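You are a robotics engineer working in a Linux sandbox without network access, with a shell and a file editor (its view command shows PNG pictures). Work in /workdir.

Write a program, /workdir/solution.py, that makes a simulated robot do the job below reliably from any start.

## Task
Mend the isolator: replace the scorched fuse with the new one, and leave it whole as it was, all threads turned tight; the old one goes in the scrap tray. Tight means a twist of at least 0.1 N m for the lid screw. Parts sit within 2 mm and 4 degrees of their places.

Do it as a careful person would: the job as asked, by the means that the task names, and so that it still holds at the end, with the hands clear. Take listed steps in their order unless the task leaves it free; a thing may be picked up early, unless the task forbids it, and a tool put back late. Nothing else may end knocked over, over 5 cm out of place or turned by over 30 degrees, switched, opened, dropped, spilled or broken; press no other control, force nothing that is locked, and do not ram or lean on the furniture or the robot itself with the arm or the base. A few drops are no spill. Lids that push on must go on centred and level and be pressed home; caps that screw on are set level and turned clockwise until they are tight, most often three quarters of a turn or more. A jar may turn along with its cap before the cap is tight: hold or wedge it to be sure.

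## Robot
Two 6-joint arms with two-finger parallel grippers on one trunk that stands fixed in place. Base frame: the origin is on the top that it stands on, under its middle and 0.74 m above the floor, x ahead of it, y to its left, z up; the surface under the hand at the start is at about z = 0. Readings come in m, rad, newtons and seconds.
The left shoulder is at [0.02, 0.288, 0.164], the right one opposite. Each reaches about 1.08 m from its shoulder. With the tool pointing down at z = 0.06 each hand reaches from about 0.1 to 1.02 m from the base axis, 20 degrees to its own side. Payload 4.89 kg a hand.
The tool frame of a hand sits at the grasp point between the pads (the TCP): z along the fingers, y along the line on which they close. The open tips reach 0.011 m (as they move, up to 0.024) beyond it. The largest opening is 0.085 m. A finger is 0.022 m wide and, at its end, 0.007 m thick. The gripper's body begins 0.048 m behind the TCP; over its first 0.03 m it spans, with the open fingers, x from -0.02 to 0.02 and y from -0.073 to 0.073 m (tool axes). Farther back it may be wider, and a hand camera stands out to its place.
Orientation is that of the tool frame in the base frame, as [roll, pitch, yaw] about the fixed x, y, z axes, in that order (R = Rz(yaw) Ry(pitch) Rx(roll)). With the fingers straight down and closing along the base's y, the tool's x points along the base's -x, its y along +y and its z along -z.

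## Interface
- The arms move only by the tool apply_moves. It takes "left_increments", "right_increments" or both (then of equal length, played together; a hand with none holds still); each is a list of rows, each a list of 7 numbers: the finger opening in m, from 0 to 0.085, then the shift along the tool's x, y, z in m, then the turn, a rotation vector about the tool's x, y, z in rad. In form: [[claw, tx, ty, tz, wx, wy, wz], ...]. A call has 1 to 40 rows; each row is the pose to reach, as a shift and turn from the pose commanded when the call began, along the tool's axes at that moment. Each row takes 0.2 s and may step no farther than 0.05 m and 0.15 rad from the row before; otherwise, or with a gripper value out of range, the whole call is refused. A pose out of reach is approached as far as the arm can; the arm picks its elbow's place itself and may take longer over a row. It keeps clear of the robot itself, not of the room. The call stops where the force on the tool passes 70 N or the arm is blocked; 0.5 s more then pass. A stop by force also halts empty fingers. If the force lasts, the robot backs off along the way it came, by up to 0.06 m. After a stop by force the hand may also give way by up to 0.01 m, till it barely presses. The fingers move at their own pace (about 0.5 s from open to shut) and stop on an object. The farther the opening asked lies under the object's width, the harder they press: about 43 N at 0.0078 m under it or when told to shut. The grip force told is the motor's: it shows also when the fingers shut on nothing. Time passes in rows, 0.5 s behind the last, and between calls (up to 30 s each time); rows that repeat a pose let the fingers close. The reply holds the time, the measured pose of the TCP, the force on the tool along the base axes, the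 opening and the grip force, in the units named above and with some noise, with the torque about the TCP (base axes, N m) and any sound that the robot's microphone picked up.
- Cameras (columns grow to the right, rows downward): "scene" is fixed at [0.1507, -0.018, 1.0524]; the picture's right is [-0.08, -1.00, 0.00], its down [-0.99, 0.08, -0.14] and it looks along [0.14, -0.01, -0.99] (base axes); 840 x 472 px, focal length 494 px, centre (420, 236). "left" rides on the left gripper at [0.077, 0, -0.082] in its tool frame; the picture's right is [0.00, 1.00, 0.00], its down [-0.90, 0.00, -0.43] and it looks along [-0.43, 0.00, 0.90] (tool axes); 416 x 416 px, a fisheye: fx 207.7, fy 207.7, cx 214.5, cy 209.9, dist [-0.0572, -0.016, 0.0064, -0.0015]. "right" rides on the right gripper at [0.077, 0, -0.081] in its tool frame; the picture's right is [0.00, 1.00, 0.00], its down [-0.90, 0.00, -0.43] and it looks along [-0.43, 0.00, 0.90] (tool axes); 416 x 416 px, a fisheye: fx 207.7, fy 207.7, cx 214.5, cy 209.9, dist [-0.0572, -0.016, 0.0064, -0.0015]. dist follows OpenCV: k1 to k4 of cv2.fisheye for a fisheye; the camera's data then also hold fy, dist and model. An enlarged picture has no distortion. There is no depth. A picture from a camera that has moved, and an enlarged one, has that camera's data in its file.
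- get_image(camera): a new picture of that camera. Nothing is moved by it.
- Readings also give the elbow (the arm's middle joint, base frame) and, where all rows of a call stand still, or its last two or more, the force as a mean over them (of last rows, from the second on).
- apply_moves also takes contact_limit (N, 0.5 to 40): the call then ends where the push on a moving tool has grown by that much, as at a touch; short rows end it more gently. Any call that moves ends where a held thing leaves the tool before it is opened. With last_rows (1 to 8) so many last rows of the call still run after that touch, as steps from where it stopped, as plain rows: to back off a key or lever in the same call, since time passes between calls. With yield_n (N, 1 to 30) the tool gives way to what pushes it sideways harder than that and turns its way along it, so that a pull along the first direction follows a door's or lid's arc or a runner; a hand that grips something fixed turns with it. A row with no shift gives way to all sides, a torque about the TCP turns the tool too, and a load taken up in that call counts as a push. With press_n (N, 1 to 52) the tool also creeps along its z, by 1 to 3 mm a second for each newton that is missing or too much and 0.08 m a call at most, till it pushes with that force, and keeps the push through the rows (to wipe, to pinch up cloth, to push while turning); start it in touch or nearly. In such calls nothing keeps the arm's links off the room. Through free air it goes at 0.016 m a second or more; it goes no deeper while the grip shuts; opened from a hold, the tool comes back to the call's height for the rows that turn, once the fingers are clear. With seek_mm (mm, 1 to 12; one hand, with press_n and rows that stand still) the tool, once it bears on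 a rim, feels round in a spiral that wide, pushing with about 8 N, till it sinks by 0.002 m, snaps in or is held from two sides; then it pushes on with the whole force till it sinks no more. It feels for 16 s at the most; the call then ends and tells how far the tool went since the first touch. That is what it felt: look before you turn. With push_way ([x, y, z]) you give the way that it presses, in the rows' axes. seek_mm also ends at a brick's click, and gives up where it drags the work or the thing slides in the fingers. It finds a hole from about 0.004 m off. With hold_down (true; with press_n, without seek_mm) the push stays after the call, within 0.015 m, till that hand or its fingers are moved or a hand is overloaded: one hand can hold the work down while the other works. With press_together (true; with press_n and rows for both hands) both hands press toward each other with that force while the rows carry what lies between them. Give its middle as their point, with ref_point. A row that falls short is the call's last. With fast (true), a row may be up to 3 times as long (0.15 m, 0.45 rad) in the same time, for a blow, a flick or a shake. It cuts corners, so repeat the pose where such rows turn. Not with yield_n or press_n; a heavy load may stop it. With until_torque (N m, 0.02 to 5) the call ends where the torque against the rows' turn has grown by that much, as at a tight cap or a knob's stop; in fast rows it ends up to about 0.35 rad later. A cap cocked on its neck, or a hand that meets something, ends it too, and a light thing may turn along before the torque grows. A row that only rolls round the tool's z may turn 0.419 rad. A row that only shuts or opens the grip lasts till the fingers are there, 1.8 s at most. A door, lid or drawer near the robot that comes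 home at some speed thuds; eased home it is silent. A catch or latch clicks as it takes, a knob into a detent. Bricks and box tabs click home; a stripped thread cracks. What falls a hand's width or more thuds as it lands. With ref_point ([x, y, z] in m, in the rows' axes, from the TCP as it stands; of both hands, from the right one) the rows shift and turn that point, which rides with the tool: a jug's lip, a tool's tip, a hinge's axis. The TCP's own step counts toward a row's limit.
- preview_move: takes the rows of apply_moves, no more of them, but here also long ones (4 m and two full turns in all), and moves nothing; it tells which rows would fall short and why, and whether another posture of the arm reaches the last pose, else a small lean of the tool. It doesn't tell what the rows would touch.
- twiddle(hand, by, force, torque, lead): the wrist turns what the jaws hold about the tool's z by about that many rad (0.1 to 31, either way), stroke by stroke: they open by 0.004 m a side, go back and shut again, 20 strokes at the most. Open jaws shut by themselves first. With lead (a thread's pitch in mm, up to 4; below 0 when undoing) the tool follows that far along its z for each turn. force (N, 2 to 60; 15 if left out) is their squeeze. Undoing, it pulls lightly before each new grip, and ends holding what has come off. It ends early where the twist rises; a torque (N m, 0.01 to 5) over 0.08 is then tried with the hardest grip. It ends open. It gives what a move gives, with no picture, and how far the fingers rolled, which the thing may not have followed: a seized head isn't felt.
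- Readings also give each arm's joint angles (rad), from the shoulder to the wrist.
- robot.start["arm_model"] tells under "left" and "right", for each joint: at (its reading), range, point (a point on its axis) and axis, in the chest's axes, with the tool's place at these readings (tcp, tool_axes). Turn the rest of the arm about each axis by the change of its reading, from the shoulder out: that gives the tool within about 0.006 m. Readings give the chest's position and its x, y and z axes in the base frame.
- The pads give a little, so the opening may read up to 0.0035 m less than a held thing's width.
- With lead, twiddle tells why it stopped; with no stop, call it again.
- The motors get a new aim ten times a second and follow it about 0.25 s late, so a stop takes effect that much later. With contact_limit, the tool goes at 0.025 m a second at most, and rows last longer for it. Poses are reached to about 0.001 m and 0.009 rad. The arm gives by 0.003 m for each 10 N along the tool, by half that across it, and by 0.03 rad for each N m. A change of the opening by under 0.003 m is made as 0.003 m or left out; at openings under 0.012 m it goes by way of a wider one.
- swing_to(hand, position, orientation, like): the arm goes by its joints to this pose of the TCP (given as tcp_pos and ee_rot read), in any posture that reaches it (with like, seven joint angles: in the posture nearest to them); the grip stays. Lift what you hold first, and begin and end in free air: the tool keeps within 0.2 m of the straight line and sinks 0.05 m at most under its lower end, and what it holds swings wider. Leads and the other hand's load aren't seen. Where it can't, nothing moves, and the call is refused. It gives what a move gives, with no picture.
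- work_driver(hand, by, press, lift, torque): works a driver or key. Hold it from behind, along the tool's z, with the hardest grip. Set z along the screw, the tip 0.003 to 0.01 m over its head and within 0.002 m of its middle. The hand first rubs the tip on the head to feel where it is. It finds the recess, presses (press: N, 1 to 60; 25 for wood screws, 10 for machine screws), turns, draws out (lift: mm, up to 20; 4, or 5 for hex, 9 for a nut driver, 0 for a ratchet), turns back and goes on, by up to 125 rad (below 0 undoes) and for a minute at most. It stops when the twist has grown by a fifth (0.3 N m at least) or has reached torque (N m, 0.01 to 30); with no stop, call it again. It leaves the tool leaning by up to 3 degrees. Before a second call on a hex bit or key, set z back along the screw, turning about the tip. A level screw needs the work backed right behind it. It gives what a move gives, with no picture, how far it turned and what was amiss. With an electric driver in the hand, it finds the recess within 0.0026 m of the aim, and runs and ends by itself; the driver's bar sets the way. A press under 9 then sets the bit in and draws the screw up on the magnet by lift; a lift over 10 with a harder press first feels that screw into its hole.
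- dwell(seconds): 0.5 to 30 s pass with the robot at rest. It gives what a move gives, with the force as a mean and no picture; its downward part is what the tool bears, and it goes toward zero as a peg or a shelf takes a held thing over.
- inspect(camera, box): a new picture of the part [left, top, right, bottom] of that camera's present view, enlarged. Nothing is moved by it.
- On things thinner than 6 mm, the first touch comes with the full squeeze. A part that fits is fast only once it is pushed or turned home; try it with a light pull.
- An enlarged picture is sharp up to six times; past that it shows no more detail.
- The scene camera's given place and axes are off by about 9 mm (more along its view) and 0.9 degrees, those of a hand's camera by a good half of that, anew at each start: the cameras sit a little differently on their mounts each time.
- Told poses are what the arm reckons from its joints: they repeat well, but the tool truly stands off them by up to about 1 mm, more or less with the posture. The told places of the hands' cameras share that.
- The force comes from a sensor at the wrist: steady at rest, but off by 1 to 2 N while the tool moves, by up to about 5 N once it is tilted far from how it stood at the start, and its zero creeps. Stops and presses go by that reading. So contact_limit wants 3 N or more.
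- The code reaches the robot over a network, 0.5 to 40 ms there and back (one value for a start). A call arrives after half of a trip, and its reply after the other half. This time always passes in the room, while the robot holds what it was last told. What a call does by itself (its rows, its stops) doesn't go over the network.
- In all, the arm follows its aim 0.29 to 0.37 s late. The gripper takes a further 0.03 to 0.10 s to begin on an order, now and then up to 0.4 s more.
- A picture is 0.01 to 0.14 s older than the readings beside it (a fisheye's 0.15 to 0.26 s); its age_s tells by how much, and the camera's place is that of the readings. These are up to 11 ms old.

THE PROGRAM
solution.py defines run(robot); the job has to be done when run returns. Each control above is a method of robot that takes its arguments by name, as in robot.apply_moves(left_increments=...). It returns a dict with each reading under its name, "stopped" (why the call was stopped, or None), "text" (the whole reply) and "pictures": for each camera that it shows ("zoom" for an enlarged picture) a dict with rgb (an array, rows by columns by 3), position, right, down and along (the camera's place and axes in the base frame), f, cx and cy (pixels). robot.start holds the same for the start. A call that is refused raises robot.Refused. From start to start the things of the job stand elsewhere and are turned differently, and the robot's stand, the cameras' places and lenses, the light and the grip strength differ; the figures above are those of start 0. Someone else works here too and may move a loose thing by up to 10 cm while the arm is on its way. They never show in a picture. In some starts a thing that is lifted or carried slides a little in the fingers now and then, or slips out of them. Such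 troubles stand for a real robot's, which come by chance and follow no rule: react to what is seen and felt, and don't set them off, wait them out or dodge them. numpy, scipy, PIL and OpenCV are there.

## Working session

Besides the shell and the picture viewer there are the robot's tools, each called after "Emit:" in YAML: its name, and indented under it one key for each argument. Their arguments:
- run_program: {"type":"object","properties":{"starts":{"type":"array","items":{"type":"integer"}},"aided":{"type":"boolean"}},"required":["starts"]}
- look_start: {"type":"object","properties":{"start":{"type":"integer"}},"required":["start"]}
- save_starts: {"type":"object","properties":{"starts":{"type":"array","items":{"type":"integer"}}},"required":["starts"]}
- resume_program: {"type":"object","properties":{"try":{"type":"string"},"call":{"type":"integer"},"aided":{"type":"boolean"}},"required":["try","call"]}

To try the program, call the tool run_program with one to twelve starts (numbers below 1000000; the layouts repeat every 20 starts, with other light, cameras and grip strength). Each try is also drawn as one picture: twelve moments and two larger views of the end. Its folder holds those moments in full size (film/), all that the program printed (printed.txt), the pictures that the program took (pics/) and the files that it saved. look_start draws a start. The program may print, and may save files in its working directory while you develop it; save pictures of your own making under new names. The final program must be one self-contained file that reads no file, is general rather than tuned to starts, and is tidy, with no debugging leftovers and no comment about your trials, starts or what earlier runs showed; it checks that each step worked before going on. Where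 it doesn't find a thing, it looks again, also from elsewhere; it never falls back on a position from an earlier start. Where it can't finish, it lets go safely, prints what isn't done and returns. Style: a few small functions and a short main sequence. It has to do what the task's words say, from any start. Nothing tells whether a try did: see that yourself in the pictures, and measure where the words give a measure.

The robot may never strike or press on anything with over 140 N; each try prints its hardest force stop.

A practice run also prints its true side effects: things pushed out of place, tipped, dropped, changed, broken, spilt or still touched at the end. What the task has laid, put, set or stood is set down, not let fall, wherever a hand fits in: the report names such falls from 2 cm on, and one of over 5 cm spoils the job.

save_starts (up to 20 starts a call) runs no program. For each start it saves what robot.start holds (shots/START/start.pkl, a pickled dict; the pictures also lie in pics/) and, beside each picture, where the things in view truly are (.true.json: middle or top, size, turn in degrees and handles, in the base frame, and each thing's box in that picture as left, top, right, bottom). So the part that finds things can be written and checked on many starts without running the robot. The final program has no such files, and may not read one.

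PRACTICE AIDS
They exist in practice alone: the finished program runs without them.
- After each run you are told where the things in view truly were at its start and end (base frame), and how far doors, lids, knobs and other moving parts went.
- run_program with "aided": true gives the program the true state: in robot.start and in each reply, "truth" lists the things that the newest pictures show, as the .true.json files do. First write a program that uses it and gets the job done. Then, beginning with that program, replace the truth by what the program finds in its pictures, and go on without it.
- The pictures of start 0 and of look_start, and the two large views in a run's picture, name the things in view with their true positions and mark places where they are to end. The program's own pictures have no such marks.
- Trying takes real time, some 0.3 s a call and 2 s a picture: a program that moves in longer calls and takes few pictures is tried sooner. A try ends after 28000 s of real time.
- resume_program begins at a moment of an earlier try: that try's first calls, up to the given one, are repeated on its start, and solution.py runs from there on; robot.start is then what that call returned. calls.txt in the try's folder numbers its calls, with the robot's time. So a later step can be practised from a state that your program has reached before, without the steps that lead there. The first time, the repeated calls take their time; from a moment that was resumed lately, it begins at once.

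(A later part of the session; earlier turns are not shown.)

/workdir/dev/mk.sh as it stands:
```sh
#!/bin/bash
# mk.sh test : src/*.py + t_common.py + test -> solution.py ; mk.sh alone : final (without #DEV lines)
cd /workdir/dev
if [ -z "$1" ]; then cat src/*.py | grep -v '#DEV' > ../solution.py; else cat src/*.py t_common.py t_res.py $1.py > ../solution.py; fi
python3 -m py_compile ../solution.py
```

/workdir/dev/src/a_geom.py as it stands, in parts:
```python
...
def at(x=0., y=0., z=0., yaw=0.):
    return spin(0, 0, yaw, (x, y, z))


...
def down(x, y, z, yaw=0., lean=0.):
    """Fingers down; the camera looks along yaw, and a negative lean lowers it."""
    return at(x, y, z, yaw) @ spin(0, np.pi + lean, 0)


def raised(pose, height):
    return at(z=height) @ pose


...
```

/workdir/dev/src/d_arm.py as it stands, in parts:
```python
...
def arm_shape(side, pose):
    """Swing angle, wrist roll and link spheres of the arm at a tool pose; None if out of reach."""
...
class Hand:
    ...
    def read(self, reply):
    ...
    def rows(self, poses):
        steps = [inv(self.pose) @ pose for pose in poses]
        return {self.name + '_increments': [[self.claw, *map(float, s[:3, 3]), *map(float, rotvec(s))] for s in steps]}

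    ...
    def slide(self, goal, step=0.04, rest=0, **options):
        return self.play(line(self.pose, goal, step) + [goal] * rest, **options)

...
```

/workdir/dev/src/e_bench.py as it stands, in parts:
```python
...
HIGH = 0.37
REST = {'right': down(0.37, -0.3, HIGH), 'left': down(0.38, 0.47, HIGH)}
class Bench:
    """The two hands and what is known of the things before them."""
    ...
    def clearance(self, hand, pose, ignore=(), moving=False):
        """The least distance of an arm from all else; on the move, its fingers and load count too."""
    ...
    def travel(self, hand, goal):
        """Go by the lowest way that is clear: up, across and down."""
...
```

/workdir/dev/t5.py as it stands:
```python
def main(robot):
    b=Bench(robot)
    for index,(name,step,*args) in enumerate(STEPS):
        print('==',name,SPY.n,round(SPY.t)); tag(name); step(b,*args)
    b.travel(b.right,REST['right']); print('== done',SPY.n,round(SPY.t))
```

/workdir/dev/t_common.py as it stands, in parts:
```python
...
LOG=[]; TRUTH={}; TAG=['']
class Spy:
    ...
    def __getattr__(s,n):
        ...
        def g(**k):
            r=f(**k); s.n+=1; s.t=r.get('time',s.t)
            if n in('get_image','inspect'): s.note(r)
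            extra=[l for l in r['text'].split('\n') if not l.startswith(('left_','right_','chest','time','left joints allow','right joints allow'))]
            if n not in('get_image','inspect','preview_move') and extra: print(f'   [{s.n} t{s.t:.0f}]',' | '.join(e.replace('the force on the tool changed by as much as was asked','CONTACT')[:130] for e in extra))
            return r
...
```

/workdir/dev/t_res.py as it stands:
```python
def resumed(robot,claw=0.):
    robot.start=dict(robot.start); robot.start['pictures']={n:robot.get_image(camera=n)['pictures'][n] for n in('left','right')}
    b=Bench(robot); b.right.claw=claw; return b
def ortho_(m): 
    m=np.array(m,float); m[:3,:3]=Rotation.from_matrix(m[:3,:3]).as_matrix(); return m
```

Emit:
run_program:
  starts: [1,2,3,4,5,6]
  aided: true

```text
start 1: the program ran to its end; ended at 116 s after 57 calls; force stops 0; side effects: none; picture: runs/028_start1/film.png
truly, at the start (base frame, m): isolator middle [0.201, -0.115, 0.026], turned -149.0 degrees; isolator lid middle [0.205, -0.12, 0.059], turned -149.0 degrees; new fuse middle [0.45, -0.232, 0.011], turned 31.0 degrees; lid screw middle [0.28, -0.075, 0.049], turned -149.0 degrees; lid screw middle [0.129, -0.166, 0.049], turned -149.0 degrees; orange service plug middle [0.164, -0.145, 0.057], turned -149.0 degrees; scrap top [0.32, 0.135, 0.004], turned -88.0 degrees; leaflet middle [0.645, -0.05, 0.133], turned -90.0 degrees; electric cross screwdriver middle [0.219, -0.465, 0.159], turned -105.0 degrees; way bar (green end pushed in: it drives in; red: o middle [0.215, -0.464, 0.108], slid to 0.005 (shut -0.005, open 0.005); tool block middle [0.22, -0.465, 0.035], turned -105.0 degrees; fuse rest middle [0.35, -0.305, 0.009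], turned -87.0 degrees; screw stand middle [0.265, -0.305, 0.009], turned -92.0 degrees; return tags bin middle [0.695, 0.41, 0.04], turned -88.0 degrees; scrap tray middle [0.32, 0.135, 0.011], turned -88.0 degrees
truly, at the end (base frame, m): isolator middle [0.201, -0.115, 0.026], turned -149.0 degrees; isolator lid middle [0.205, -0.12, 0.059], turned -149.0 degrees; new fuse middle [0.45, -0.232, 0.011], turned 31.0 degrees; orange service plug middle [0.35, -0.19, 0.027], turned -149.0 degrees; scrap top [0.32, 0.135, 0.004], turned -88.0 degrees; electric cross screwdriver middle [0.219, -0.465, 0.159], turned -105.0 degrees; way bar (green end pushed in: it drives in; red: o middle [0.215, -0.464, 0.108], slid to 0.005 (shut -0.005, open 0.005); tool block middle [0.22, -0.465, 0.035], turned -105.0 degrees; screw stand middle [0.265, -0.305, 0.009], turned -92.0 degrees; fuse rest middle [0.35, -0.305, 0.009], turned -87.0 degrees
truly, parts that move: way bar (green end pushed in: it drives in; red: o slides from -5 (shut) to 5 (open) mm: 5 at the start, 5 to 5 on the way, 5 at the end; electric cross screwdriver shaft turns from 0 (shut) to 360 (open) degrees: -0 at the start, -0 to -0 on the way, -0 at the end
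2107, -0.1302,  0.046 ]), np.float64(-148.0)) 0.8390780214894079
   spot screwdriver in its block (array([ 0.226, -0.468,  0.   ]), np.float64(72.99999999999999)) 0.9421652126821575
   cal [0.07   0.0776 0.3621] [ 3.6656  1.043  -9.1297] 0.16965891312219128
   spot screwdriver in its block (array([ 0.22 , -0.465,  0.   ]), np.float64(72.99999999999999)) 0.9527469309043753
   spot scrap tray (array([0.317, 0.134, 0.   ]), np.float64(93.99999999999999)) 0.9601753950119019
   spot new fuse (array([ 0.4512, -0.2316,  0.    ]), np.float64(28.500000000000004)) 0.8902346878854794
== pull the plug 25 50
   sight lid [0.0087 0.297 ] [0.02 0.62 0.77]
grasp        [32 t65] r p[ 0.1641 -0.1456  0.0882] F[1.7 1.2 0.7] M[-0.01  0.04  0.01] gap 0.0158
   bias plug [-0.6826  0.2686  0.6488] 0.62
   [34 t66] stopped in row 3 (right hand): CONTACT; the commanded pose now lies on the row's line, as far along as the tool got
   [39 t79] stopped in row 7 (left hand): CONTACT; the commanded pose now lies on the row's line, as far along as the tool got
hold touch   [39 t79] l p[ 0.2408 -0.0987  0.0974] F[-0.8  0.2 -0.2] M[-0.07  0.05  0.09] gap 0.0
    [ 0.0896 -0.0359  2.5919]
   [41 t83] heard: pop
   gauge plug [0.83 0.88 0.88] [0.3 0.4 0.3] [0.3 0.4 0.4]
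   settled [ 0.279  -0.0968 14.1989]
   [53 t104] stopped in row 7 (right hand): CONTACT; the commanded pose now lies on the row's line, as far along as the tool got
   touched [ 0.5064 -0.1126 -0.001 ] [0.1 0.2 0.3]
== undo the lid screws 55 107
   [57 t116] right hand out of reach, approached as far as the arm can: row 16 (row 16: the arm would meet the robot's body; short by 0.012 m a
Traceback (most recent call last):
  File "solution.py", line 1067, in run
    try: main(SPY)
         ~~~~^^^^^
  File "solution.py", line 1078, in main
    print('==',name,SPY.n,round(SPY.t)); tag(name); step(b,*args)
                                                    ~~~~^^^^^^^^^
  File "solution.py", line 1000, in work_screws
    take(bench, DRIVER)
    ~~~~^^^^^^^^^^^^^^^
  File "solution.py", line 816, in take
    grasp(bench, part)
    ~~~~~^^^^^^^^^^^^^
  File "solution.py", line 767, in grasp
    place = visit(bench, part, lambda place: raised(place @ best_grip(bench, part, place), 0.11))
  File "solution.py", line 704, in visit
    bench.travel(bench.right, view(place))
    ~~~~~~~~~~~~^^^^^^^^^^^^^^^^^^^^^^^^^^
  File "solution.py", line 622, in travel
    raise Failed('the way is blocked')
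<run_path>.Failed: the way is blocked

start 2: the program ran to its end; ended at 252 s after 162 calls; force stops 6, the hardest at 80 N; side effects: wj lid is still touched; picture: runs/028_start2/film.png
truly, at the start (base frame, m): isolator middle [0.216, -0.123, 0.026], turned -88.0 degrees; isolator lid middle [0.222, -0.123, 0.059], turned -88.0 degrees; new fuse middle [0.354, -0.157, 0.011], turned 90.0 degrees; lid screw middle [0.219, -0.035, 0.049], turned -88.0 degrees; lid screw middle [0.226, -0.211, 0.049], turned -88.0 degrees; orange service plug middle [0.224, -0.171, 0.057], turned -88.0 degrees; scrap top [0.32, 0.135, 0.004], turned -88.0 degrees; electric cross screwdriver middle [0.327, -0.441, 0.159], turned -98.0 degrees; leaflet middle [0.541, -0.096, 0.133], turned -102.0 degrees; way bar (green end pushed in: it drives in; red: o middle [0.323, -0.44, 0.108], slid to 0.005 (shut -0.005, open 0.005); electric cross screwdriver shaft middle [0.328, -0.441, 0.055], turned to -0.0 degrees (shut 0.0, open 360.0); tool block middle [0.328, -0.441, 0.035], turned -98.0 degrees; fuse rest middle [0.35, -0.305, 0.009], turned -87.0 degrees; scrap tray middle [0.32, 0.135, 0.011], turned -88.0 degrees; screw stand middle [0.265, -0.305, 0.009], turned -92.0 degrees
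truly, at the end (base frame, m): isolator middle [0.216, -0.123, 0.026], turned -88.0 degrees; yellow fuse guard middle [0.221, -0.093, 0.037], turned -88.0 degrees; isolator lid middle [0.372, -0.128, 0.079], turned -88.0 degrees; new fuse middle [0.365, -0.142, 0.011], turned 92.0 degrees; lid screw middle [0.367, -0.043, 0.095], turned -178.0 degrees; lid screw middle [0.374, -0.211, 0.043], turned -31.0 degrees; orange service plug middle [0.37, -0.042, 0.027], turned -63.0 degrees; scrap top [0.32, 0.135, 0.004], turned -88.0 degrees; leaflet middle [0.549, -0.096, 0.133], turned -100.0 degrees; fuse rest middle [0.35, -0.305, 0.009], turned -87.0 degrees; screw stand middle [0.265, -0.305, 0.009], turned -92.0 degrees; scrap tray middle [0.32, 0.135, 0.011], turned -88.0 degrees; way bar (green end pushed in: it drives in; red: o middle [0.334, -0.442, 0.108], slid to -0.005 (shut -0.005, open 0.005); electric cross screwdriver shaft middle [0.328, -0.441, 0.055], turned to 4716.2 degrees (shut 0.0, open 360.0); electric cross screwdriver middle [0.33, -0.441, 0.159], turned -99.0 degrees; tool block middle [0.328, -0.441, 0.035], turned -98.0 degrees
truly, parts that move: way bar (green end pushed in: it drives in; red: o slides from -5 (shut) to 5 (open) mm: 5 at the start, -5 to 5 on the way, -5 at the end; electric cross screwdriver shaft turns from 0 (shut) to 360 (open) degrees: -0 at the start, -0 to 4716.2 on the way, 4716.2 at the end
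d): CONTACT; the commanded pose now lies on the row's line, as far along as the tool got
   touched [ 4.441   1.3872 28.7856] [0.  1.3 6. ]
   [146 t236] stops so far: 2, the hardest at 79 N
   [147 t238] stops so far: 2, the hardest at 79 N
   gauge lid [0.03 0.32 0.72] [ 0.6  1.9 -0.2] [-3.6 -0.3 17.2]
   [149 t239] stops so far: 3, the hardest at 79 N | stopped in row 4 (right hand): the force on the tool passed its limit at 70 N (the readings are from after the stop); the commande
   [150 t240] stops so far: 3, the hardest at 79 N
   [151 t241] stops so far: 4, the hardest at 79 N | stopped in row 2 (right hand): the force on the tool passed its limit at 79 N (the readings are from after the stop); the commande
   [152 t242] stops so far: 4, the hardest at 79 N
   settled [ 1.734   1.9082 27.8418]
   [153 t243] stops so far: 4, the hardest at 79 N | stopped in row 2 (right hand): CONTACT; the commanded pose now lies on the row's line, as far along as the tool got
   touched [ 0.835   0.9306 27.642 ] [1.2 1.4 4.4]
   [154 t244] stops so far: 4, the hardest at 79 N
   [155 t246] stops so far: 4, the hardest at 79 N
   gauge lid [0.   0.37 0.9 ] [-2.8  2.   0.2] [-3.2 -2.3 17.3]
   [157 t247] stops so far: 4, the hardest at 79 N
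   [158 t248] stops so far: 5, the hardest at 79 N | stopped in row 2 (right hand): the force on the tool passed its limit at 77 N (the readings are from after the stop); the commande
   [159 t249] stops so far: 5, the hardest at 79 N
   [160 t250] stops so far: 6, the hardest at 80 N | stopped in row 2 (right hand): the force on the tool passed its limit at 80 N (the readings are from after the stop); the commande
   settled [ 2.4357  1.5644 26.5947]
   [161 t251] stops so far: 6, the hardest at 80 N | stopped in row 2 (right hand): CONTACT; the commanded pose now lies on the row's line, as far along as the tool got
   touched [ 2.4357  1.6644 26.5947] [0.3 1.  3.5]
   [162 t252] stops so far: 6, the hardest at 80 N
Traceback (most recent call last):
  File "solution.py", line 1067, in run
    try: main(SPY)
         ~~~~^^^^^
  File "solution.py", line 1078, in main
    print('==',name,SPY.n,round(SPY.t)); tag(name); step(b,*args)
                                                    ~~~~^^^^^^^^^
  File "solution.py", line 878, in remove
    park(bench)
    ~~~~^^^^^^^
  File "solution.py", line 873, in park
    raise Failed(f'there is no free place for the {hand.load.name}')
<run_path>.Failed: there is no free place for the lid

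start 3: the program ran to its end; ended at 254 s after 156 calls; force stops 0; side effects: none; picture: runs/028_start3/film.png
truly, at the start (base frame, m): isolator middle [0.307, -0.067, 0.026], turned -79.0 degrees; isolator lid middle [0.314, -0.066, 0.059], turned -79.0 degrees; new fuse middle [0.447, -0.357, 0.011], turned 90.0 degrees; lid screw middle [0.298, 0.021, 0.049], turned -79.0 degrees; lid screw middle [0.33, -0.152, 0.049], turned -79.0 degrees; orange service plug middle [0.323, -0.113, 0.057], turned -79.0 degrees; scrap top [0.37, 0.185, 0.004], turned -88.0 degrees; leaflet middle [0.663, 0.014, 0.133], turned -93.0 degrees; scrap tray middle [0.37, 0.185, 0.011], turned -88.0 degrees; fuse rest middle [0.4, -0.255, 0.009], turned -87.0 degrees; electric cross screwdriver middle [0.29, -0.429, 0.159], turned -119.0 degrees; return tags bin middle [0.745, 0.46, 0.04], turned -88.0 degrees; way bar (green end pushed in: it drives in; red: o middle [0.286, -0.427, 0.108], slid to 0.005 (shut -0.005, open 0.005); screw stand middle [0.315, -0.255, 0.009], turned -92.0 degrees; electric cross screwdriver shaft middle [0.291, -0.429, 0.055], turned to -0.0 degrees (shut 0.0, open 360.0); tool block middle [0.291, -0.429, 0.035], turned -119.0 degrees
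truly, at the end (base frame, m): isolator middle [0.307, -0.067, 0.026], turned -79.0 degrees; yellow fuse guard middle [0.308, -0.036, 0.037], turned -79.0 degrees; isolator lid middle [0.149, -0.151, 0.013], turned -79.0 degrees; new fuse middle [0.447, -0.357, 0.011], turned 90.0 degrees; lid screw middle [0.133, -0.064, 0.011], turned -101.0 degrees; lid screw middle [0.166, -0.237, 0.011], turned 30.0 degrees; orange service plug middle [0.449, -0.05, 0.027], turned -80.0 degrees; scrap top [0.37, 0.185, 0.004], turned -88.0 degrees; screw stand middle [0.315, -0.255, 0.009], turned -92.0 degrees; fuse rest middle [0.4, -0.255, 0.009], turned -87.0 degrees; electric cross screwdriver middle [0.291, -0.431, 0.159], turned -119.0 degrees; tool block middle [0.291, -0.429, 0.035], turned -119.0 degrees; scrap tray middle [0.37, 0.185, 0.011], turned -88.0 degrees
truly, parts that move: way bar (green end pushed in: it drives in; red: o slides from -5 (shut) to 5 (open) mm: 5 at the start, -5 to 5 on the way, -5 at the end; electric cross screwdriver shaft turns from 0 (shut) to 360 (open) degrees: -0 at the start, -0 to 5659.6 on the way, 5659.6 at the end
3 -0.0414  4.6991] [0.2 1.5 8.4] [-0.05 -0.18 -0.06]
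   sight tool block [2.815  2.1799] [3.04 0.72 0.96]
   gauge screwdriver [0.94 0.94 0.94] [ 0.  -0.5 -0.1] [ 0.1 -0.5 -0.1]
   [114 t198] stopped in row 6 (right hand): CONTACT; the commanded pose now lies on the row's line, as far along as the tool got
   tip touch [-0.2002 -0.8387  0.201 ]
   tip [-0.0549 -0.666   0.0027] 0.79
   sight tool block [ 0.108  -0.2811] [-0.04  0.66  0.96]
   stow [ 0.2686 -0.1249  6.8982] [ 0.7 -0.1 -2.7]
== take the lid off 122 208
   sight lid [0.3107 0.2389] [0.07 0.66 0.93]
grasp        [129 t224] r p[ 0.3159 -0.0751  0.0816] F[-0.4  0.2  3.9] M[-0.29 -0.01 -0.11] gap 0.0121
   bias lid [ 0.0677  0.5094 -0.4226] 0.91
   gauge lid [0.58 0.86 0.86] [-0.4  0.1 -0.2] [-0.4  0.1 -0.2]
   settled [-0.3367 -0.3143 14.431 ]
   [139 t237] stopped in row 7 (right hand): CONTACT; the commanded pose now lies on the row's line, as far along as the tool got
   touched [-0.5367 -0.5143  0.531 ] [ 0.5  0.  -0.9]
== take the guard off 141 240
   sight isolator [ 0.0387 -0.911 ] [-0.01  0.33  0.89]
   spot isolator (array([ 0.146, -0.153,  0.   ]), np.float64(101.0)) 0.7659312770946963
   sight isolator [12.7342  6.136 ] [-0.54  0.72  0.  ]
   spot isolator (array([ 0.153, -0.161,  0.   ]), np.float64(101.0)) 0.837320331940916
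   sight isolator [ 6.6864 10.1272] [-0.49  0.67 -0.  ]
   spot isolator (array([ 0.153, -0.161,  0.   ]), np.float64(101.0)) 0.8377770475675763
   sight isolator [ 6.5761 10.1069] [-0.51  0.67  0.  ]
   spot isolator (array([ 0.153, -0.161,  0.   ]), np.float64(101.0)) 0.8438662355800575
   sight isolator [ 6.8487 10.1574] [-0.52  0.66  0.  ]
   spot isolator (array([ 0.153, -0.161,  0.   ]), np.float64(99.0)) 0.8375775381897659
Traceback (most recent call last):
  File "solution.py", line 1067, in run
    try: main(SPY)
         ~~~~^^^^^
  File "solution.py", line 1078, in main
    print('==',name,SPY.n,round(SPY.t)); tag(name); step(b,*args)
                                                    ~~~~^^^^^^^^^
  File "solution.py", line 877, in remove
    take(bench, part)
    ~~~~^^^^^^^^^^^^^
  File "solution.py", line 816, in take
    grasp(bench, part)
    ~~~~~^^^^^^^^^^^^^
  File "solution.py", line 767, in grasp
    place = visit(bench, part, lambda place: raised(place @ best_grip(bench, part, place), 0.11))
  File "solution.py", line 709, in visit
    raise Failed(f'the {part.name} is not to be made out')
<run_path>.Failed: the guard is not to be made out

start 4: the program ran to its end; ended at 108 s after 58 calls; force stops 0; side effects: none; picture: runs/028_start4/film.png
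truly, at the start (base frame, m): isolator middle [0.17, -0.165, 0.026], turned -103.0 degrees; isolator lid middle [0.176, -0.167, 0.059], turned -103.0 degrees; new fuse middle [0.372, -0.278, 0.011], turned -36.0 degrees; lid screw middle [0.157, -0.253, 0.049], turned -103.0 degrees; orange service plug middle [0.165, -0.214, 0.057], turned -103.0 degrees; scrap top [0.32, 0.085, 0.004], turned -88.0 degrees; leaflet middle [0.615, -0.08, 0.133], turned -93.0 degrees; electric cross screwdriver middle [0.205, -0.509, 0.159], turned -89.0 degrees; way bar (green end pushed in: it drives in; red: o middle [0.2, -0.509, 0.108], slid to 0.005 (shut -0.005, open 0.005); fuse rest middle [0.35, -0.355, 0.009], turned -87.0 degrees; electric cross screwdriver shaft middle [0.205, -0.509, 0.055], turned to -0.0 degrees (shut 0.0, open 360.0); tool block middle [0.206, -0.509, 0.035], turned -89.0 degrees; screw stand middle [0.265, -0.355, 0.009], turned -92.0 degrees; scrap tray middle [0.32, 0.085, 0.011], turned -88.0 degrees
truly, at the end (base frame, m): isolator middle [0.17, -0.165, 0.026], turned -103.0 degrees; isolator lid middle [0.176, -0.167, 0.059], turned -103.0 degrees; new fuse middle [0.372, -0.278, 0.011], turned -36.0 degrees; lid screw middle [0.195, -0.081, 0.049], turned -103.0 degrees; lid screw middle [0.157, -0.253, 0.049], turned -103.0 degrees; orange service plug middle [0.31, -0.191, 0.027], turned -102.0 degrees; scrap top [0.32, 0.085, 0.004], turned -88.0 degrees; fuse rest middle [0.35, -0.355, 0.009], turned -87.0 degrees; screw stand middle [0.265, -0.355, 0.009], turned -92.0 degrees; scrap tray middle [0.32, 0.085, 0.011], turned -88.0 degrees; leaflet middle [0.615, -0.08, 0.133], turned -93.0 degrees; way bar (green end pushed in: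 it drives in; red: o middle [0.2, -0.509, 0.108], slid to 0.005 (shut -0.005, open 0.005); electric cross screwdriver middle [0.205, -0.509, 0.159], turned -89.0 degrees; tool block middle [0.206, -0.509, 0.035], turned -89.0 degrees
truly, parts that move: way bar (green end pushed in: it drives in; red: o slides from -5 (shut) to 5 (open) mm: 5 at the start, 5 to 5 on the way, 5 at the end; electric cross screwdriver shaft turns from 0 (shut) to 360 (open) degrees: -0 at the start, -0 to -0 on the way, -0 at the end
== find the things 0 0
   spot lid (array([ 0.1776, -0.1676,  0.046 ]), np.float64(-103.00000000000004)) 0.7948860157959697
   spot screwdriver in its block (array([ 0.203, -0.51 ,  0.   ]), np.float64(96.0)) 0.8702952115064956
   cal [ 0.3829  0.0068 -0.5991] [1.689  1.0897 2.0209] 0.20515703960076337
   spot screwdriver in its block (array([ 0.204, -0.511,  0.   ]), np.float64(95.49999999999999)) 0.867624932228118
   spot scrap tray (array([0.317, 0.085, 0.   ]), np.float64(93.99999999999999)) 0.9624999761581421
   spot new fuse (array([ 0.3725, -0.2788,  0.    ]), np.float64(144.5)) 0.8941323747641023
== pull the plug 26 51
   sight lid [ 0.0143 -0.0187] [-0.05  0.67  0.8 ]
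grasp        [35 t67] r p[ 0.166  -0.2137  0.0885] F[0.9 2.5 1.2] M[0.06 0.04 0.  ] gap 0.016
   bias plug [-0.2922 -0.1349  0.4668] 0.6
   [37 t69] stopped in row 4 (right hand): CONTACT; the commanded pose now lies on the row's line, as far along as the tool got
   [42 t80] stopped in row 6 (left hand): CONTACT; the commanded pose now lies on the row's line, as far along as the tool got
hold touch   [42 t80] l p[ 0.1856 -0.1263  0.0979] F[ 0.3 -0.1  1.1] M[ 0.09  0.02 -0.03] gap 0.0
    [0.3908 0.0394 3.0919]
   [44 t85] heard: pop
   gauge plug [0.9  0.91 0.91] [ 0.3 -0.2 -0.1] [ 0.3 -0.2 -0.1]
   settled [-0.0167  0.2841 14.2004]
   [56 t105] stopped in row 7 (right hand): CONTACT; the commanded pose now lies on the row's line, as far along as the tool got
   touched [ 0.1758 -0.9121 -0.401 ] [ 0.2 -0.3  0.8]
== undo the lid screws 58 108
Traceback (most recent call last):
  File "solution.py", line 1067, in run
    try: main(SPY)
         ~~~~^^^^^
  File "solution.py", line 1078, in main
    print('==',name,SPY.n,round(SPY.t)); tag(name); step(b,*args)
                                                    ~~~~^^^^^^^^^
  File "solution.py", line 1000, in work_screws
    take(bench, DRIVER)
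    ~~~~^^^^^^^^^^^^^^^
  File "solution.py", line 816, in take
    grasp(bench, part)
    ~~~~~^^^^^^^^^^^^^
  File "solution.py", line 767, in grasp
    place = visit(bench, part, lambda place: raised(place @ best_grip(bench, part, place), 0.11))
  File "solution.py", line 704, in visit
    bench.travel(bench.right, view(place))
    ~~~~~~~~~~~~^^^^^^^^^^^^^^^^^^^^^^^^^^
  File "solution.py", line 609, in travel
    raise Failed('a place is out of reach')
<run_path>.Failed: a place is out of reach

start 5: the program ran to its end; ended at 283 s after 178 calls; force stops 0; side effects: none; picture: runs/028_start5/film.png
truly, at the start (base frame, m): isolator middle [0.353, -0.095, 0.026], turned -56.0 degrees; isolator lid middle [0.358, -0.092, 0.059], turned -56.0 degrees; new fuse middle [0.155, -0.167, 0.011], turned -105.0 degrees; lid screw middle [0.309, -0.019, 0.049], turned -56.0 degrees; lid screw middle [0.407, -0.165, 0.049], turned -56.0 degrees; orange service plug middle [0.385, -0.131, 0.057], turned -56.0 degrees; scrap top [0.32, 0.135, 0.004], turned -88.0 degrees; electric cross screwdriver middle [0.325, -0.479, 0.159], turned -93.0 degrees; leaflet middle [0.624, -0.009, 0.133], turned -96.0 degrees; way bar (green end pushed in: it drives in; red: o middle [0.321, -0.479, 0.108], slid to 0.005 (shut -0.005, open 0.005); electric cross screwdriver shaft middle [0.326, -0.479, 0.055], turned to -0.0 degrees (shut 0.0, open 360.0); fuse rest middle [0.35, -0.305, 0.009], turned -87.0 degrees; tool block middle [0.326, -0.479, 0.035], turned -93.0 degrees; return tags bin middle [0.695, 0.41, 0.04], turned -88.0 degrees; scrap tray middle [0.32, 0.135, 0.011], turned -88.0 degrees; screw stand middle [0.265, -0.305, 0.009], turned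 -92.0 degrees
truly, at the end (base frame, m): isolator middle [0.352, -0.095, 0.026], turned -56.0 degrees; yellow fuse guard middle [0.451, 0.131, 0.007], turned -91.0 degrees; isolator lid middle [0.55, -0.33, 0.013], turned -22.0 degrees; lid screw middle [0.468, -0.297, 0.011], turned 67.0 degrees; lid screw middle [0.632, -0.363, 0.011], turned -86.0 degrees; orange service plug middle [0.451, 0.01, 0.027], turned -56.0 degrees; scorched fuse middle [0.341, -0.067, 0.028], turned -56.0 degrees; scrap top [0.32, 0.135, 0.004], turned -88.0 degrees; fuse rest middle [0.35, -0.305, 0.009], turned -87.0 degrees; tool block middle [0.326, -0.479, 0.035], turned -93.0 degrees; leaflet middle [0.624, -0.009, 0.133], turned -96.0 degrees; screw stand middle [0.265, -0.305, 0.009], turned -92.0 degrees
truly, parts that move: way bar (green end pushed in: it drives in; red: o slides from -5 (shut) to 5 (open) mm: 5 at the start, -5 to 5 on the way, -5 at the end; electric cross screwdriver shaft turns from 0 (shut) to 360 (open) degrees: -0 at the start, -0 to 5256 on the way, 5256 at the end
 0.92]
grasp        [130 t218] r p[ 0.3527 -0.0834  0.0814] F[0.6 0.2 0.1] M[-0.13  0.01 -0.03] gap 0.012
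   bias lid [-0.48    0.319  -0.0694] 0.96
   gauge lid [0.9  0.97 0.97] [ 0.2 -0.2  0.1] [ 0.2 -0.2  0.1]
   settled [ 0.6382  0.0268 13.7306]
   [140 t232] stopped in row 6 (right hand): CONTACT; the commanded pose now lies on the row's line, as far along as the tool got
   touched [-0.183  -0.4057  0.2705] [-0.3  0.2  0.2]
== take the guard off 142 235
   sight isolator [ 0.0154 -0.8134] [-0.05  0.44  0.89]
grasp        [151 t250] r p[ 0.3415 -0.0684  0.0558] F[ 0.  -0.2  0.4] M[0.03 0.02 0.  ] gap 0.0439
   bias guard [-0.9293  0.3838  0.9405] 0.9
   gauge guard [0.76 0.95 0.95] [ 0.6 -0.3 -0.1] [ 0.6 -0.3 -0.2]
   settled [ 0.4012  0.195  13.296 ]
   [161 t263] stopped in row 6 (right hand): CONTACT; the commanded pose now lies on the row's line, as far along as the tool got
   touched [0.6204 0.4206 0.4941] [0.3 0.3 1.2]
== put the scorched fuse in the scrap tray 163 266
   sight isolator [ 0.0351 -0.4865] [0.06 0.38 0.89]
   spot isolator (array([ 0.364, -0.167,  0.   ]), np.float64(41.49999999999999)) 0.696219274575584
   sight isolator [ 1.8846 12.1722] [-7.71  0.44  0.  ]
   spot isolator (array([ 0.541, -0.328,  0.   ]), np.float64(157.5)) 0.7201949776803573
   sight isolator [  7.8083 -12.4787] [0.64 0.66 0.  ]
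   spot isolator (array([ 0.557, -0.331,  0.   ]), np.float64(161.5)) 0.7942559121696966
   sight isolator [11.1886 -9.0067] [-3.31  0.74  0.03]
   spot isolator (array([ 0.555, -0.331,  0.   ]), np.float64(159.5)) 0.8210591877314107
   sight isolator [ 11.8045 -12.3741] [-1.19  0.64  0.05]
   spot isolator (array([ 0.557, -0.331,  0.   ]), np.float64(159.5)) 0.81840512540381
Traceback (most recent call last):
  File "solution.py", line 1067, in run
    try: main(SPY)
         ~~~~^^^^^
  File "solution.py", line 1078, in main
    print('==',name,SPY.n,round(SPY.t)); tag(name); step(b,*args)
                                                    ~~~~^^^^^^^^^
  File "solution.py", line 883, in scrap_old_fuse
    take(bench, OLD_FUSE)
    ~~~~^^^^^^^^^^^^^^^^^
  File "solution.py", line 816, in take
    grasp(bench, part)
    ~~~~~^^^^^^^^^^^^^
  File "solution.py", line 767, in grasp
    place = visit(bench, part, lambda place: raised(place @ best_grip(bench, part, place), 0.11))
  File "solution.py", line 709, in visit
    raise Failed(f'the {part.name} is not to be made out')
<run_path>.Failed: the scorched fuse is not to be made out

start 6: the program ran to its end; ended at 503 s after 309 calls; force stops 0; side effects: wj drivers power is still touched; picture: runs/028_start6/film.png
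truly, at the start (base frame, m): isolator middle [0.154, -0.144, 0.026], turned -102.0 degrees; isolator lid middle [0.16, -0.145, 0.059], turned -102.0 degrees; new fuse middle [0.385, -0.212, 0.011], turned -149.0 degrees; lid screw middle [0.179, -0.059, 0.049], turned -102.0 degrees; lid screw middle [0.141, -0.231, 0.049], turned -102.0 degrees; orange service plug middle [0.15, -0.192, 0.057], turned -102.0 degrees; scrap top [0.27, 0.085, 0.004], turned -88.0 degrees; electric cross screwdriver middle [0.31, -0.48, 0.159], turned -72.0 degrees; way bar (green end pushed in: it drives in; red: o middle [0.306, -0.481, 0.108], slid to 0.005 (shut -0.005, open 0.005); leaflet middle [0.594, -0.159, 0.133], turned -91.0 degrees; electric cross screwdriver shaft middle [0.311, -0.48, 0.055], turned to -0.0 degrees (shut 0.0, open 360.0); scrap tray middle [0.27, 0.085, 0.011], turned -88.0 degrees; tool block middle [0.311, -0.48, 0.035], turned -72.0 degrees; fuse rest middle [0.3, -0.355, 0.009], turned -87.0 degrees
truly, at the end (base frame, m): isolator middle [0.153, -0.144, 0.026], turned -103.0 degrees; isolator lid middle [0.16, -0.145, 0.059], turned -103.0 degrees; new fuse middle [0.166, -0.115, 0.027], turned -103.0 degrees; lid screw middle [0.179, -0.059, 0.053], turned 103.0 degrees; lid screw middle [0.14, -0.231, 0.049], turned -23.0 degrees; orange service plug middle [0.289, -0.171, 0.027], turned -102.0 degrees; scorched fuse middle [0.271, 0.086, 0.015], turned -88.0 degrees; scrap top [0.27, 0.085, 0.004], turned -88.0 degrees; electric cross screwdriver middle [0.176, -0.072, 0.232], turned 60.0 degrees; way bar (green end pushed in: it drives in; red: o middle [0.18, -0.074, 0.182], slid to 0.005 (shut -0.005, open 0.005); electric cross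 screwdriver shaft middle [0.175, -0.072, 0.128], turned to 3619.8 degrees (shut 0.0, open 360.0); scrap tray middle [0.27, 0.085, 0.011], turned -88.0 degrees; screw stand middle [0.215, -0.355, 0.009], turned -92.0 degrees; fuse rest middle [0.3, -0.355, 0.009], turned -87.0 degrees; return tags bin middle [0.645, 0.36, 0.04], turned -88.0 degrees
truly, parts that move: way bar (green end pushed in: it drives in; red: o slides from -5 (shut) to 5 (open) mm: 5 at the start, -5 to 5 on the way, 5 at the end; electric cross screwdriver shaft turns from 0 (shut) to 360 (open) degrees: -0 at the start, -0 to 5182.1 on the way, 3619.8 at the end
9102  0.6698] [0.21 0.79 0.98]
grasp        [273 t441] r p[ 0.3144 -0.4802  0.2006] F[0.5 0.4 0.6] M[-0.04  0.02 -0.05] gap 0.0421
   bias screwdriver [ 0.9567 -0.1086  0.9977] 0.93
   gauge screwdriver [0.93 0.94 0.93] [ 0.7 -0.1  0.3] [ 3.3 -1.5  1.4]
   [283 t467] heard: click
bar          [283 t467] l p[ 0.3229 -0.0957  0.2347] F[0.4 0.4 2.1] M[ 0.19  0.04 -0.02] gap 0.0851
   sight lid [0.9578 0.3901] [-0.    0.41  0.68]
   gauge screwdriver [0.93 0.94 0.93] [ 0.7 -0.5  0.2] [ 3.5 -2.7  1.4]
   [292 t482] stopped in row 6 (right hand): CONTACT; the commanded pose now lies on the row's line, as far along as the tool got
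   tip touch [ 1.4718 -0.5925 -0.1009]
   tip [-0.8179 -1.6551  0.0068] 0.82
   sight lid [-0.324  -0.0989] [0.   0.41 0.7 ]
   [298 t487] stopped in row 5 (right hand): CONTACT; the commanded pose now lies on the row's line, as far along as the tool got
   touch [-0.6547  0.3886  6.0947]
   run [-0.8972 -0.17    5.5959] [-1.3  0.2  7.4] [-0.21  0.19 -0.04]
   run [-0.5607 -0.0749  4.2944] [-1.   0.5  4.1] [-0.22  0.07 -0.03]
   run [-0.7607  0.0251  3.5944] [-1.   0.6  5. ] [-0.21  0.07 -0.04]
   run [-0.6972  0.13    2.8959] [-1.2  0.2  5.5] [-0.21  0.12 -0.03]
   run [-0.6607  0.0251  2.0944] [-1.3  0.3  5.3] [-0.2   0.08 -0.03]
   run [-0.6607  0.1251  1.5944] [-1.   0.3  5.2] [-0.19  0.07 -0.04]
   run [-0.1659  0.0616  0.8943] [-1.   0.   5.9] [-0.21  0.12  0.13]
   run [-0.3947  0.0526  0.8958] [-1.4  0.4  6.4] [-0.17  0.16  0.48]
   [307 t499] heard: click
   run [-0.1689  0.0339  0.8946] [-0.5 -0.2  6.5] [-0.23  0.16  0.56]
Traceback (most recent call last):
  File "solution.py", line 1067, in run
    try: main(SPY)
         ~~~~^^^^^
  File "solution.py", line 1078, in main
    print('==',name,SPY.n,round(SPY.t)); tag(name); step(b,*args)
                                                    ~~~~^^^^^^^^^
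  File "solution.py", line 1004, in work_screws
    find_tip(bench, BOX, (end * 0.075, 0, 0.056))
    ~~~~~~~~^^^^^^^^^^^^^^^^^^^^^^^^^^^^^^^^^^^^^
  File "solution.py", line 942, in find_tip
    place = upright(visit(bench, part, lambda pose: raised(upright(pose), 0.03) @ inv(hand.hold)))
                    ~~~~~^^^^^^^^^^^^^^^^^^^^^^^^^^^^^^^^^^^^^^^^^^^^^^^^^^^^^^^^^^^^^^^^^^^^^^^^
  File "solution.py", line 704, in visit
    bench.travel(bench.right, view(place))
    ~~~~~~~~~~~~^^^^^^^^^^^^^^^^^^^^^^^^^^
  File "solution.py", line 622, in travel
    raise Failed('the way is blocked')
<run_path>.Failed: the way is blocked
```

```bash
cd /workdir/dev; python3 - <<'E'
p='t_common.py'; s=open(p).read()
s=s.replace('''    try: main(SPY)
    except Exception: traceback.print_exc(file=sys.stdout)
    finally: pickle.dump(LOG,open('log.pkl','wb'))''','''    import contextlib, io
    out=io.StringIO()
    with contextlib.redirect_stdout(out):
        try: main(SPY)
        except Exception: traceback.print_exc(file=sys.stdout)
    open('out.txt','w').write(out.getvalue()); pickle.dump(LOG,open('log.pkl','wb'))
    L=out.getvalue().split('\\n'); print([l for l in L if l.startswith('==')][-1:], [l[:150] for l in L if l.startswith('!!')], L[-2][:200])''')
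s=s.replace(".replace('the force on the tool changed by as much as was asked','CONTACT')[:130]",".replace('the force on the tool changed by as much as was asked','CONTACT').split('; the commanded pose')[0][:300]")
open(p,'w').write(s)
E
cat > pr.sh <<'E'
#!/bin/bash
f=/workdir/runs/$1/out.txt; [ -f $f ] || f=/workdir/runs/$1/printed.txt
sed -e 's/np.float64//g' -e 's/; the commanded pose now.*//' -e 's/stopped in row [0-9]* //' $f | grep -v 'hand): CONTACT$' | cut -c1-${2:-150}
E
tail -4 ../runs/028_start1/calls.txt | cut -c1-400; tail -3 ../runs/028_start6/calls.txt | cut -c1-300; cat kin.py | head -60; ./pr.sh 028_start2 | grep -A8 'lid off'
```

```text
54 106.0 s apply_moves
55 107.4 s apply_moves
56 112.1 s apply_moves
57 116.0 s apply_moves
307 498.6 s apply_moves
308 500.5 s apply_moves
309 503.0 s apply_moves
import numpy as np, json, pickle
from scipy.spatial.transform import Rotation as Rot
UP=np.array([0,0,1.])
def down(yaw, tilt=0.0):
    return Rot.from_euler('z',yaw).as_matrix() @ np.diag([-1.,1,-1]) @ Rot.from_euler('y',tilt).as_matrix()
def skel(side,p,R):
    base=np.array([0.06,-0.42*side,0.164]); z=R[:,2]
    w=p-0.242*z; d=w-base; r=np.hypot(d[0],d[1])
    if r<0.138: return None
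    th=np.arctan2(d[1],d[0])-side*np.arcsin(0.134/r)
    out=np.array([np.cos(th),np.sin(th),0]); n=side*np.cross(UP,out)
    a=-side*np.cross(n,z); a/=np.linalg.norm(a)
    w2=w-0.1*a; w1=w2-0.127*n; u,h=(w1-base)@out,(w1-base)[2]; L=np.hypot(u,h)
    if not .13<L<.81: return None
    phi=np.arctan2(h,u)+np.arccos((.425**2+L*L-.392**2)/(.85*L))
    el=base+.425*(np.cos(phi)*out+np.sin(phi)*UP)
    roll=np.arctan2(R[:,0]@np.cross(z,a),-R[:,0]@a)
    return dict(th=th,elbow=el+.007*n,q1=np.pi/2-phi,roll=roll,sh=base+.138*n,n=n,base=base,w=w)
if __name__=='__main__':
    for i in (0,7):
        s=pickle.load(open(f'shots/{i}/start.pkl','rb'))
        for nm,sd in (('left',-1),('right',1)):
            k=skel(sd,np.array(s[nm+'_tcp_pos']),Rot.from_euler('xyz',s[nm+'_ee_rot']).as_matrix())
            print(nm,np.round([k['th'],k['q1'],k['roll']],3),k['elbow'].round(4),s[nm+'_joint angles'],s[nm+'_elbow'])
    k=skel(-1,np.array([0.2156, 0.1131, 0.1555]),Rot.from_euler('xyz',[-3.136, 0.996, 1.579]).as_matrix()); print(k['th'],k['q1'],k['roll'],k['elbow'],'[-0.213, -0.956, 0.0, 2.763, 1.494, 0.607, -1.941] [-0.278, 0.3398, 0.4089]')
== take the lid off 126 208
   sight lid [0.1046 0.114 ] [-0.02  0.74  0.93]
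grasp        [135 t224] r p[ 0.2238 -0.1325  0.0807] F[0.4 1.  0.9] M[-0.2   0.03  0.  ] gap 0.012
   bias lid [ 0.2946 -0.1816 -0.0076] 0.93
   gauge lid [0.03 0.73 0.74] [-1.4 -0.4  6.9] [-1.4 -0.5  7. ]
   [142 t232] stops so far: 1, the hardest at 77 N | (right hand): the force on the tool passed its limit at 77 N (the readings are from after the sto
   [143 t234] stops so far: 1, the hardest at 77 N
   [144 t234] stops so far: 2, the hardest at 79 N | (right hand): the force on the tool passed its limit at 79 N (the readings are from after the sto
   settled [ 4.5095  1.4897 28.7862]
```

```bash
cd /workdir/dev; ls ../runs/028_start1/film; python3 - <<'E'
import cv2,glob,numpy as np
ims=[]
for s in (1,2,4,6):
    f=sorted(glob.glob(f'/workdir/runs/028_start{s}/film/*.png'))
    im=cv2.imread(f'/workdir/runs/028_start{s}/film.png'); ims.append(im[620:980,:640])
cv2.imwrite('/tmp/a.png',np.vstack([np.hstack(ims[:2]),np.hstack(ims[2:])]))
E
```

```text
00_0s.png
01_13s.png
02_22s.png
03_37s.png
04_43s.png
05_57s.png
06_63s.png
07_79s.png
08_85s.png
09_98s.png
10_104s.png
11_116s.png
```

View /tmp/a.png

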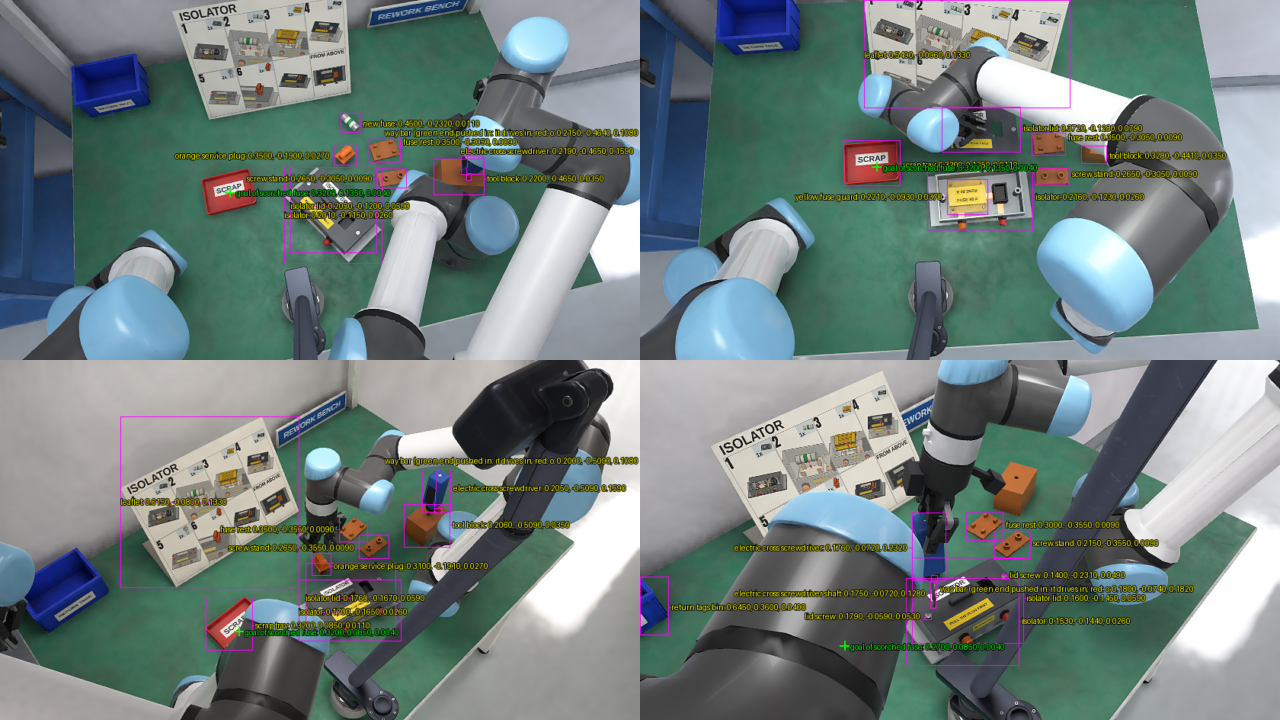

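```bash
cd /workdir/dev; cat > t6.py <<'E'
DRV={0:(0.435,-0.405,-72),1:(0.22,-0.465,-105),4:(0.206,-0.509,-89),10:(0.239,-0.466,-109),12:(0.245,-0.431,-114),16:(0.212,-0.453,-109),19:(0.254,-0.456,-118)}
def main(robot):
    b=Bench(robot); h=b.right
    for hand in (b.left, b.right): hand.slide(raised(hand.pose, HIGH - hand.pose[2, 3]))
    b.travel(b.left, REST['left'])
    first=True
    for rev in (0,np.pi):
        b.travel(h,down(0.45,-0.42,0.37,-1.6+rev,-0.4))
        for s,(x,y,yaw) in DRV.items():
            for lean in (-0.1,-0.26,-0.45,-0.65,-0.85):
                g=at(x,y,0.006,np.radians(yaw)+rev)@down(0,0,0.194,0,lean)
                res=[]
                for claw in (0.07,0.042):
                    h.claw=claw
                    r=robot.preview_move(**h.rows([at(0.1,0,0.11)@g,raised(g,0.11),raised(g,0.08),raised(g,0.04),g]))
                    if first: print(r.keys()); first=False
                    res.append(r['text'].split('\n')[0][:330])
                sh=arm_shape(1,g)
                print(s,round(rev),lean,[round(b.clearance(h,raised(g,z)),3) for z in (0.11,0)],None if sh is None else np.round(sh[:2],2),res[0],'SAME' if res[0]==res[1] else res[1][:60])
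E
./mk.sh t6
```

```text
(no output)
```

Emit:
run_program:
  starts: [4]
  aided: true

```text
start 4: the program ran to its end; ended at 21 s after 147 calls; force stops 0; side effects: none; picture: runs/029_start4/film.png
truly, at the start (base frame, m): isolator middle [0.17, -0.165, 0.026], turned -103.0 degrees; isolator lid middle [0.176, -0.167, 0.059], turned -103.0 degrees; new fuse middle [0.372, -0.278, 0.011], turned -36.0 degrees; lid screw middle [0.157, -0.253, 0.049], turned -103.0 degrees; orange service plug middle [0.165, -0.214, 0.057], turned -103.0 degrees; scrap top [0.32, 0.085, 0.004], turned -88.0 degrees; leaflet middle [0.615, -0.08, 0.133], turned -93.0 degrees; electric cross screwdriver middle [0.205, -0.509, 0.159], turned -89.0 degrees; way bar (green end pushed in: it drives in; red: o middle [0.2, -0.509, 0.108], slid to 0.005 (shut -0.005, open 0.005); fuse rest middle [0.35, -0.355, 0.009], turned -87.0 degrees; electric cross screwdriver shaft middle [0.205, -0.509, 0.055], turned to -0.0 degrees (shut 0.0, open 360.0); tool block middle [0.206, -0.509, 0.035], turned -89.0 degrees; screw stand middle [0.265, -0.355, 0.009], turned -92.0 degrees; scrap tray middle [0.32, 0.085, 0.011], turned -88.0 degrees
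truly, at the end (base frame, m): isolator middle [0.17, -0.165, 0.026], turned -103.0 degrees; isolator lid middle [0.176, -0.167, 0.059], turned -103.0 degrees; new fuse middle [0.372, -0.278, 0.011], turned -36.0 degrees; orange service plug middle [0.165, -0.214, 0.057], turned -103.0 degrees; scrap top [0.32, 0.085, 0.004], turned -88.0 degrees; electric cross screwdriver middle [0.205, -0.509, 0.159], turned -89.0 degrees; way bar (green end pushed in: it drives in; red: o middle [0.2, -0.509, 0.108], slid to 0.005 (shut -0.005, open 0.005); fuse rest middle [0.35, -0.355, 0.009], turned -87.0 degrees; electric cross screwdriver shaft middle [0.205, -0.509, 0.055], turned to -0.0 degrees (shut 0.0, open 360.0); screw stand middle [0.265, -0.355, 0.009], turned -92.0 degrees; tool block middle [0.206, -0.509, 0.035], turned -89.0 degrees
truly, parts that move: way bar (green end pushed in: it drives in; red: o slides from -5 (shut) to 5 (open) mm: 5 at the start, 5 to 5 on the way, 5 at the end; electric cross screwdriver shaft turns from 0 (shut) to 360 (open) degrees: -0 at the start, -0 to -0 on the way, -0 at the end
[] [] 19 3 -0.85 [np.float64(0.045), np.float64(-0.012)] [-1.71  2.9 ] right hand would fall short: row 3, 4, 5 (row 3: the arm would meet the robot's body; short by 0.015 m and 0.0 rad; no clear posture re
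```

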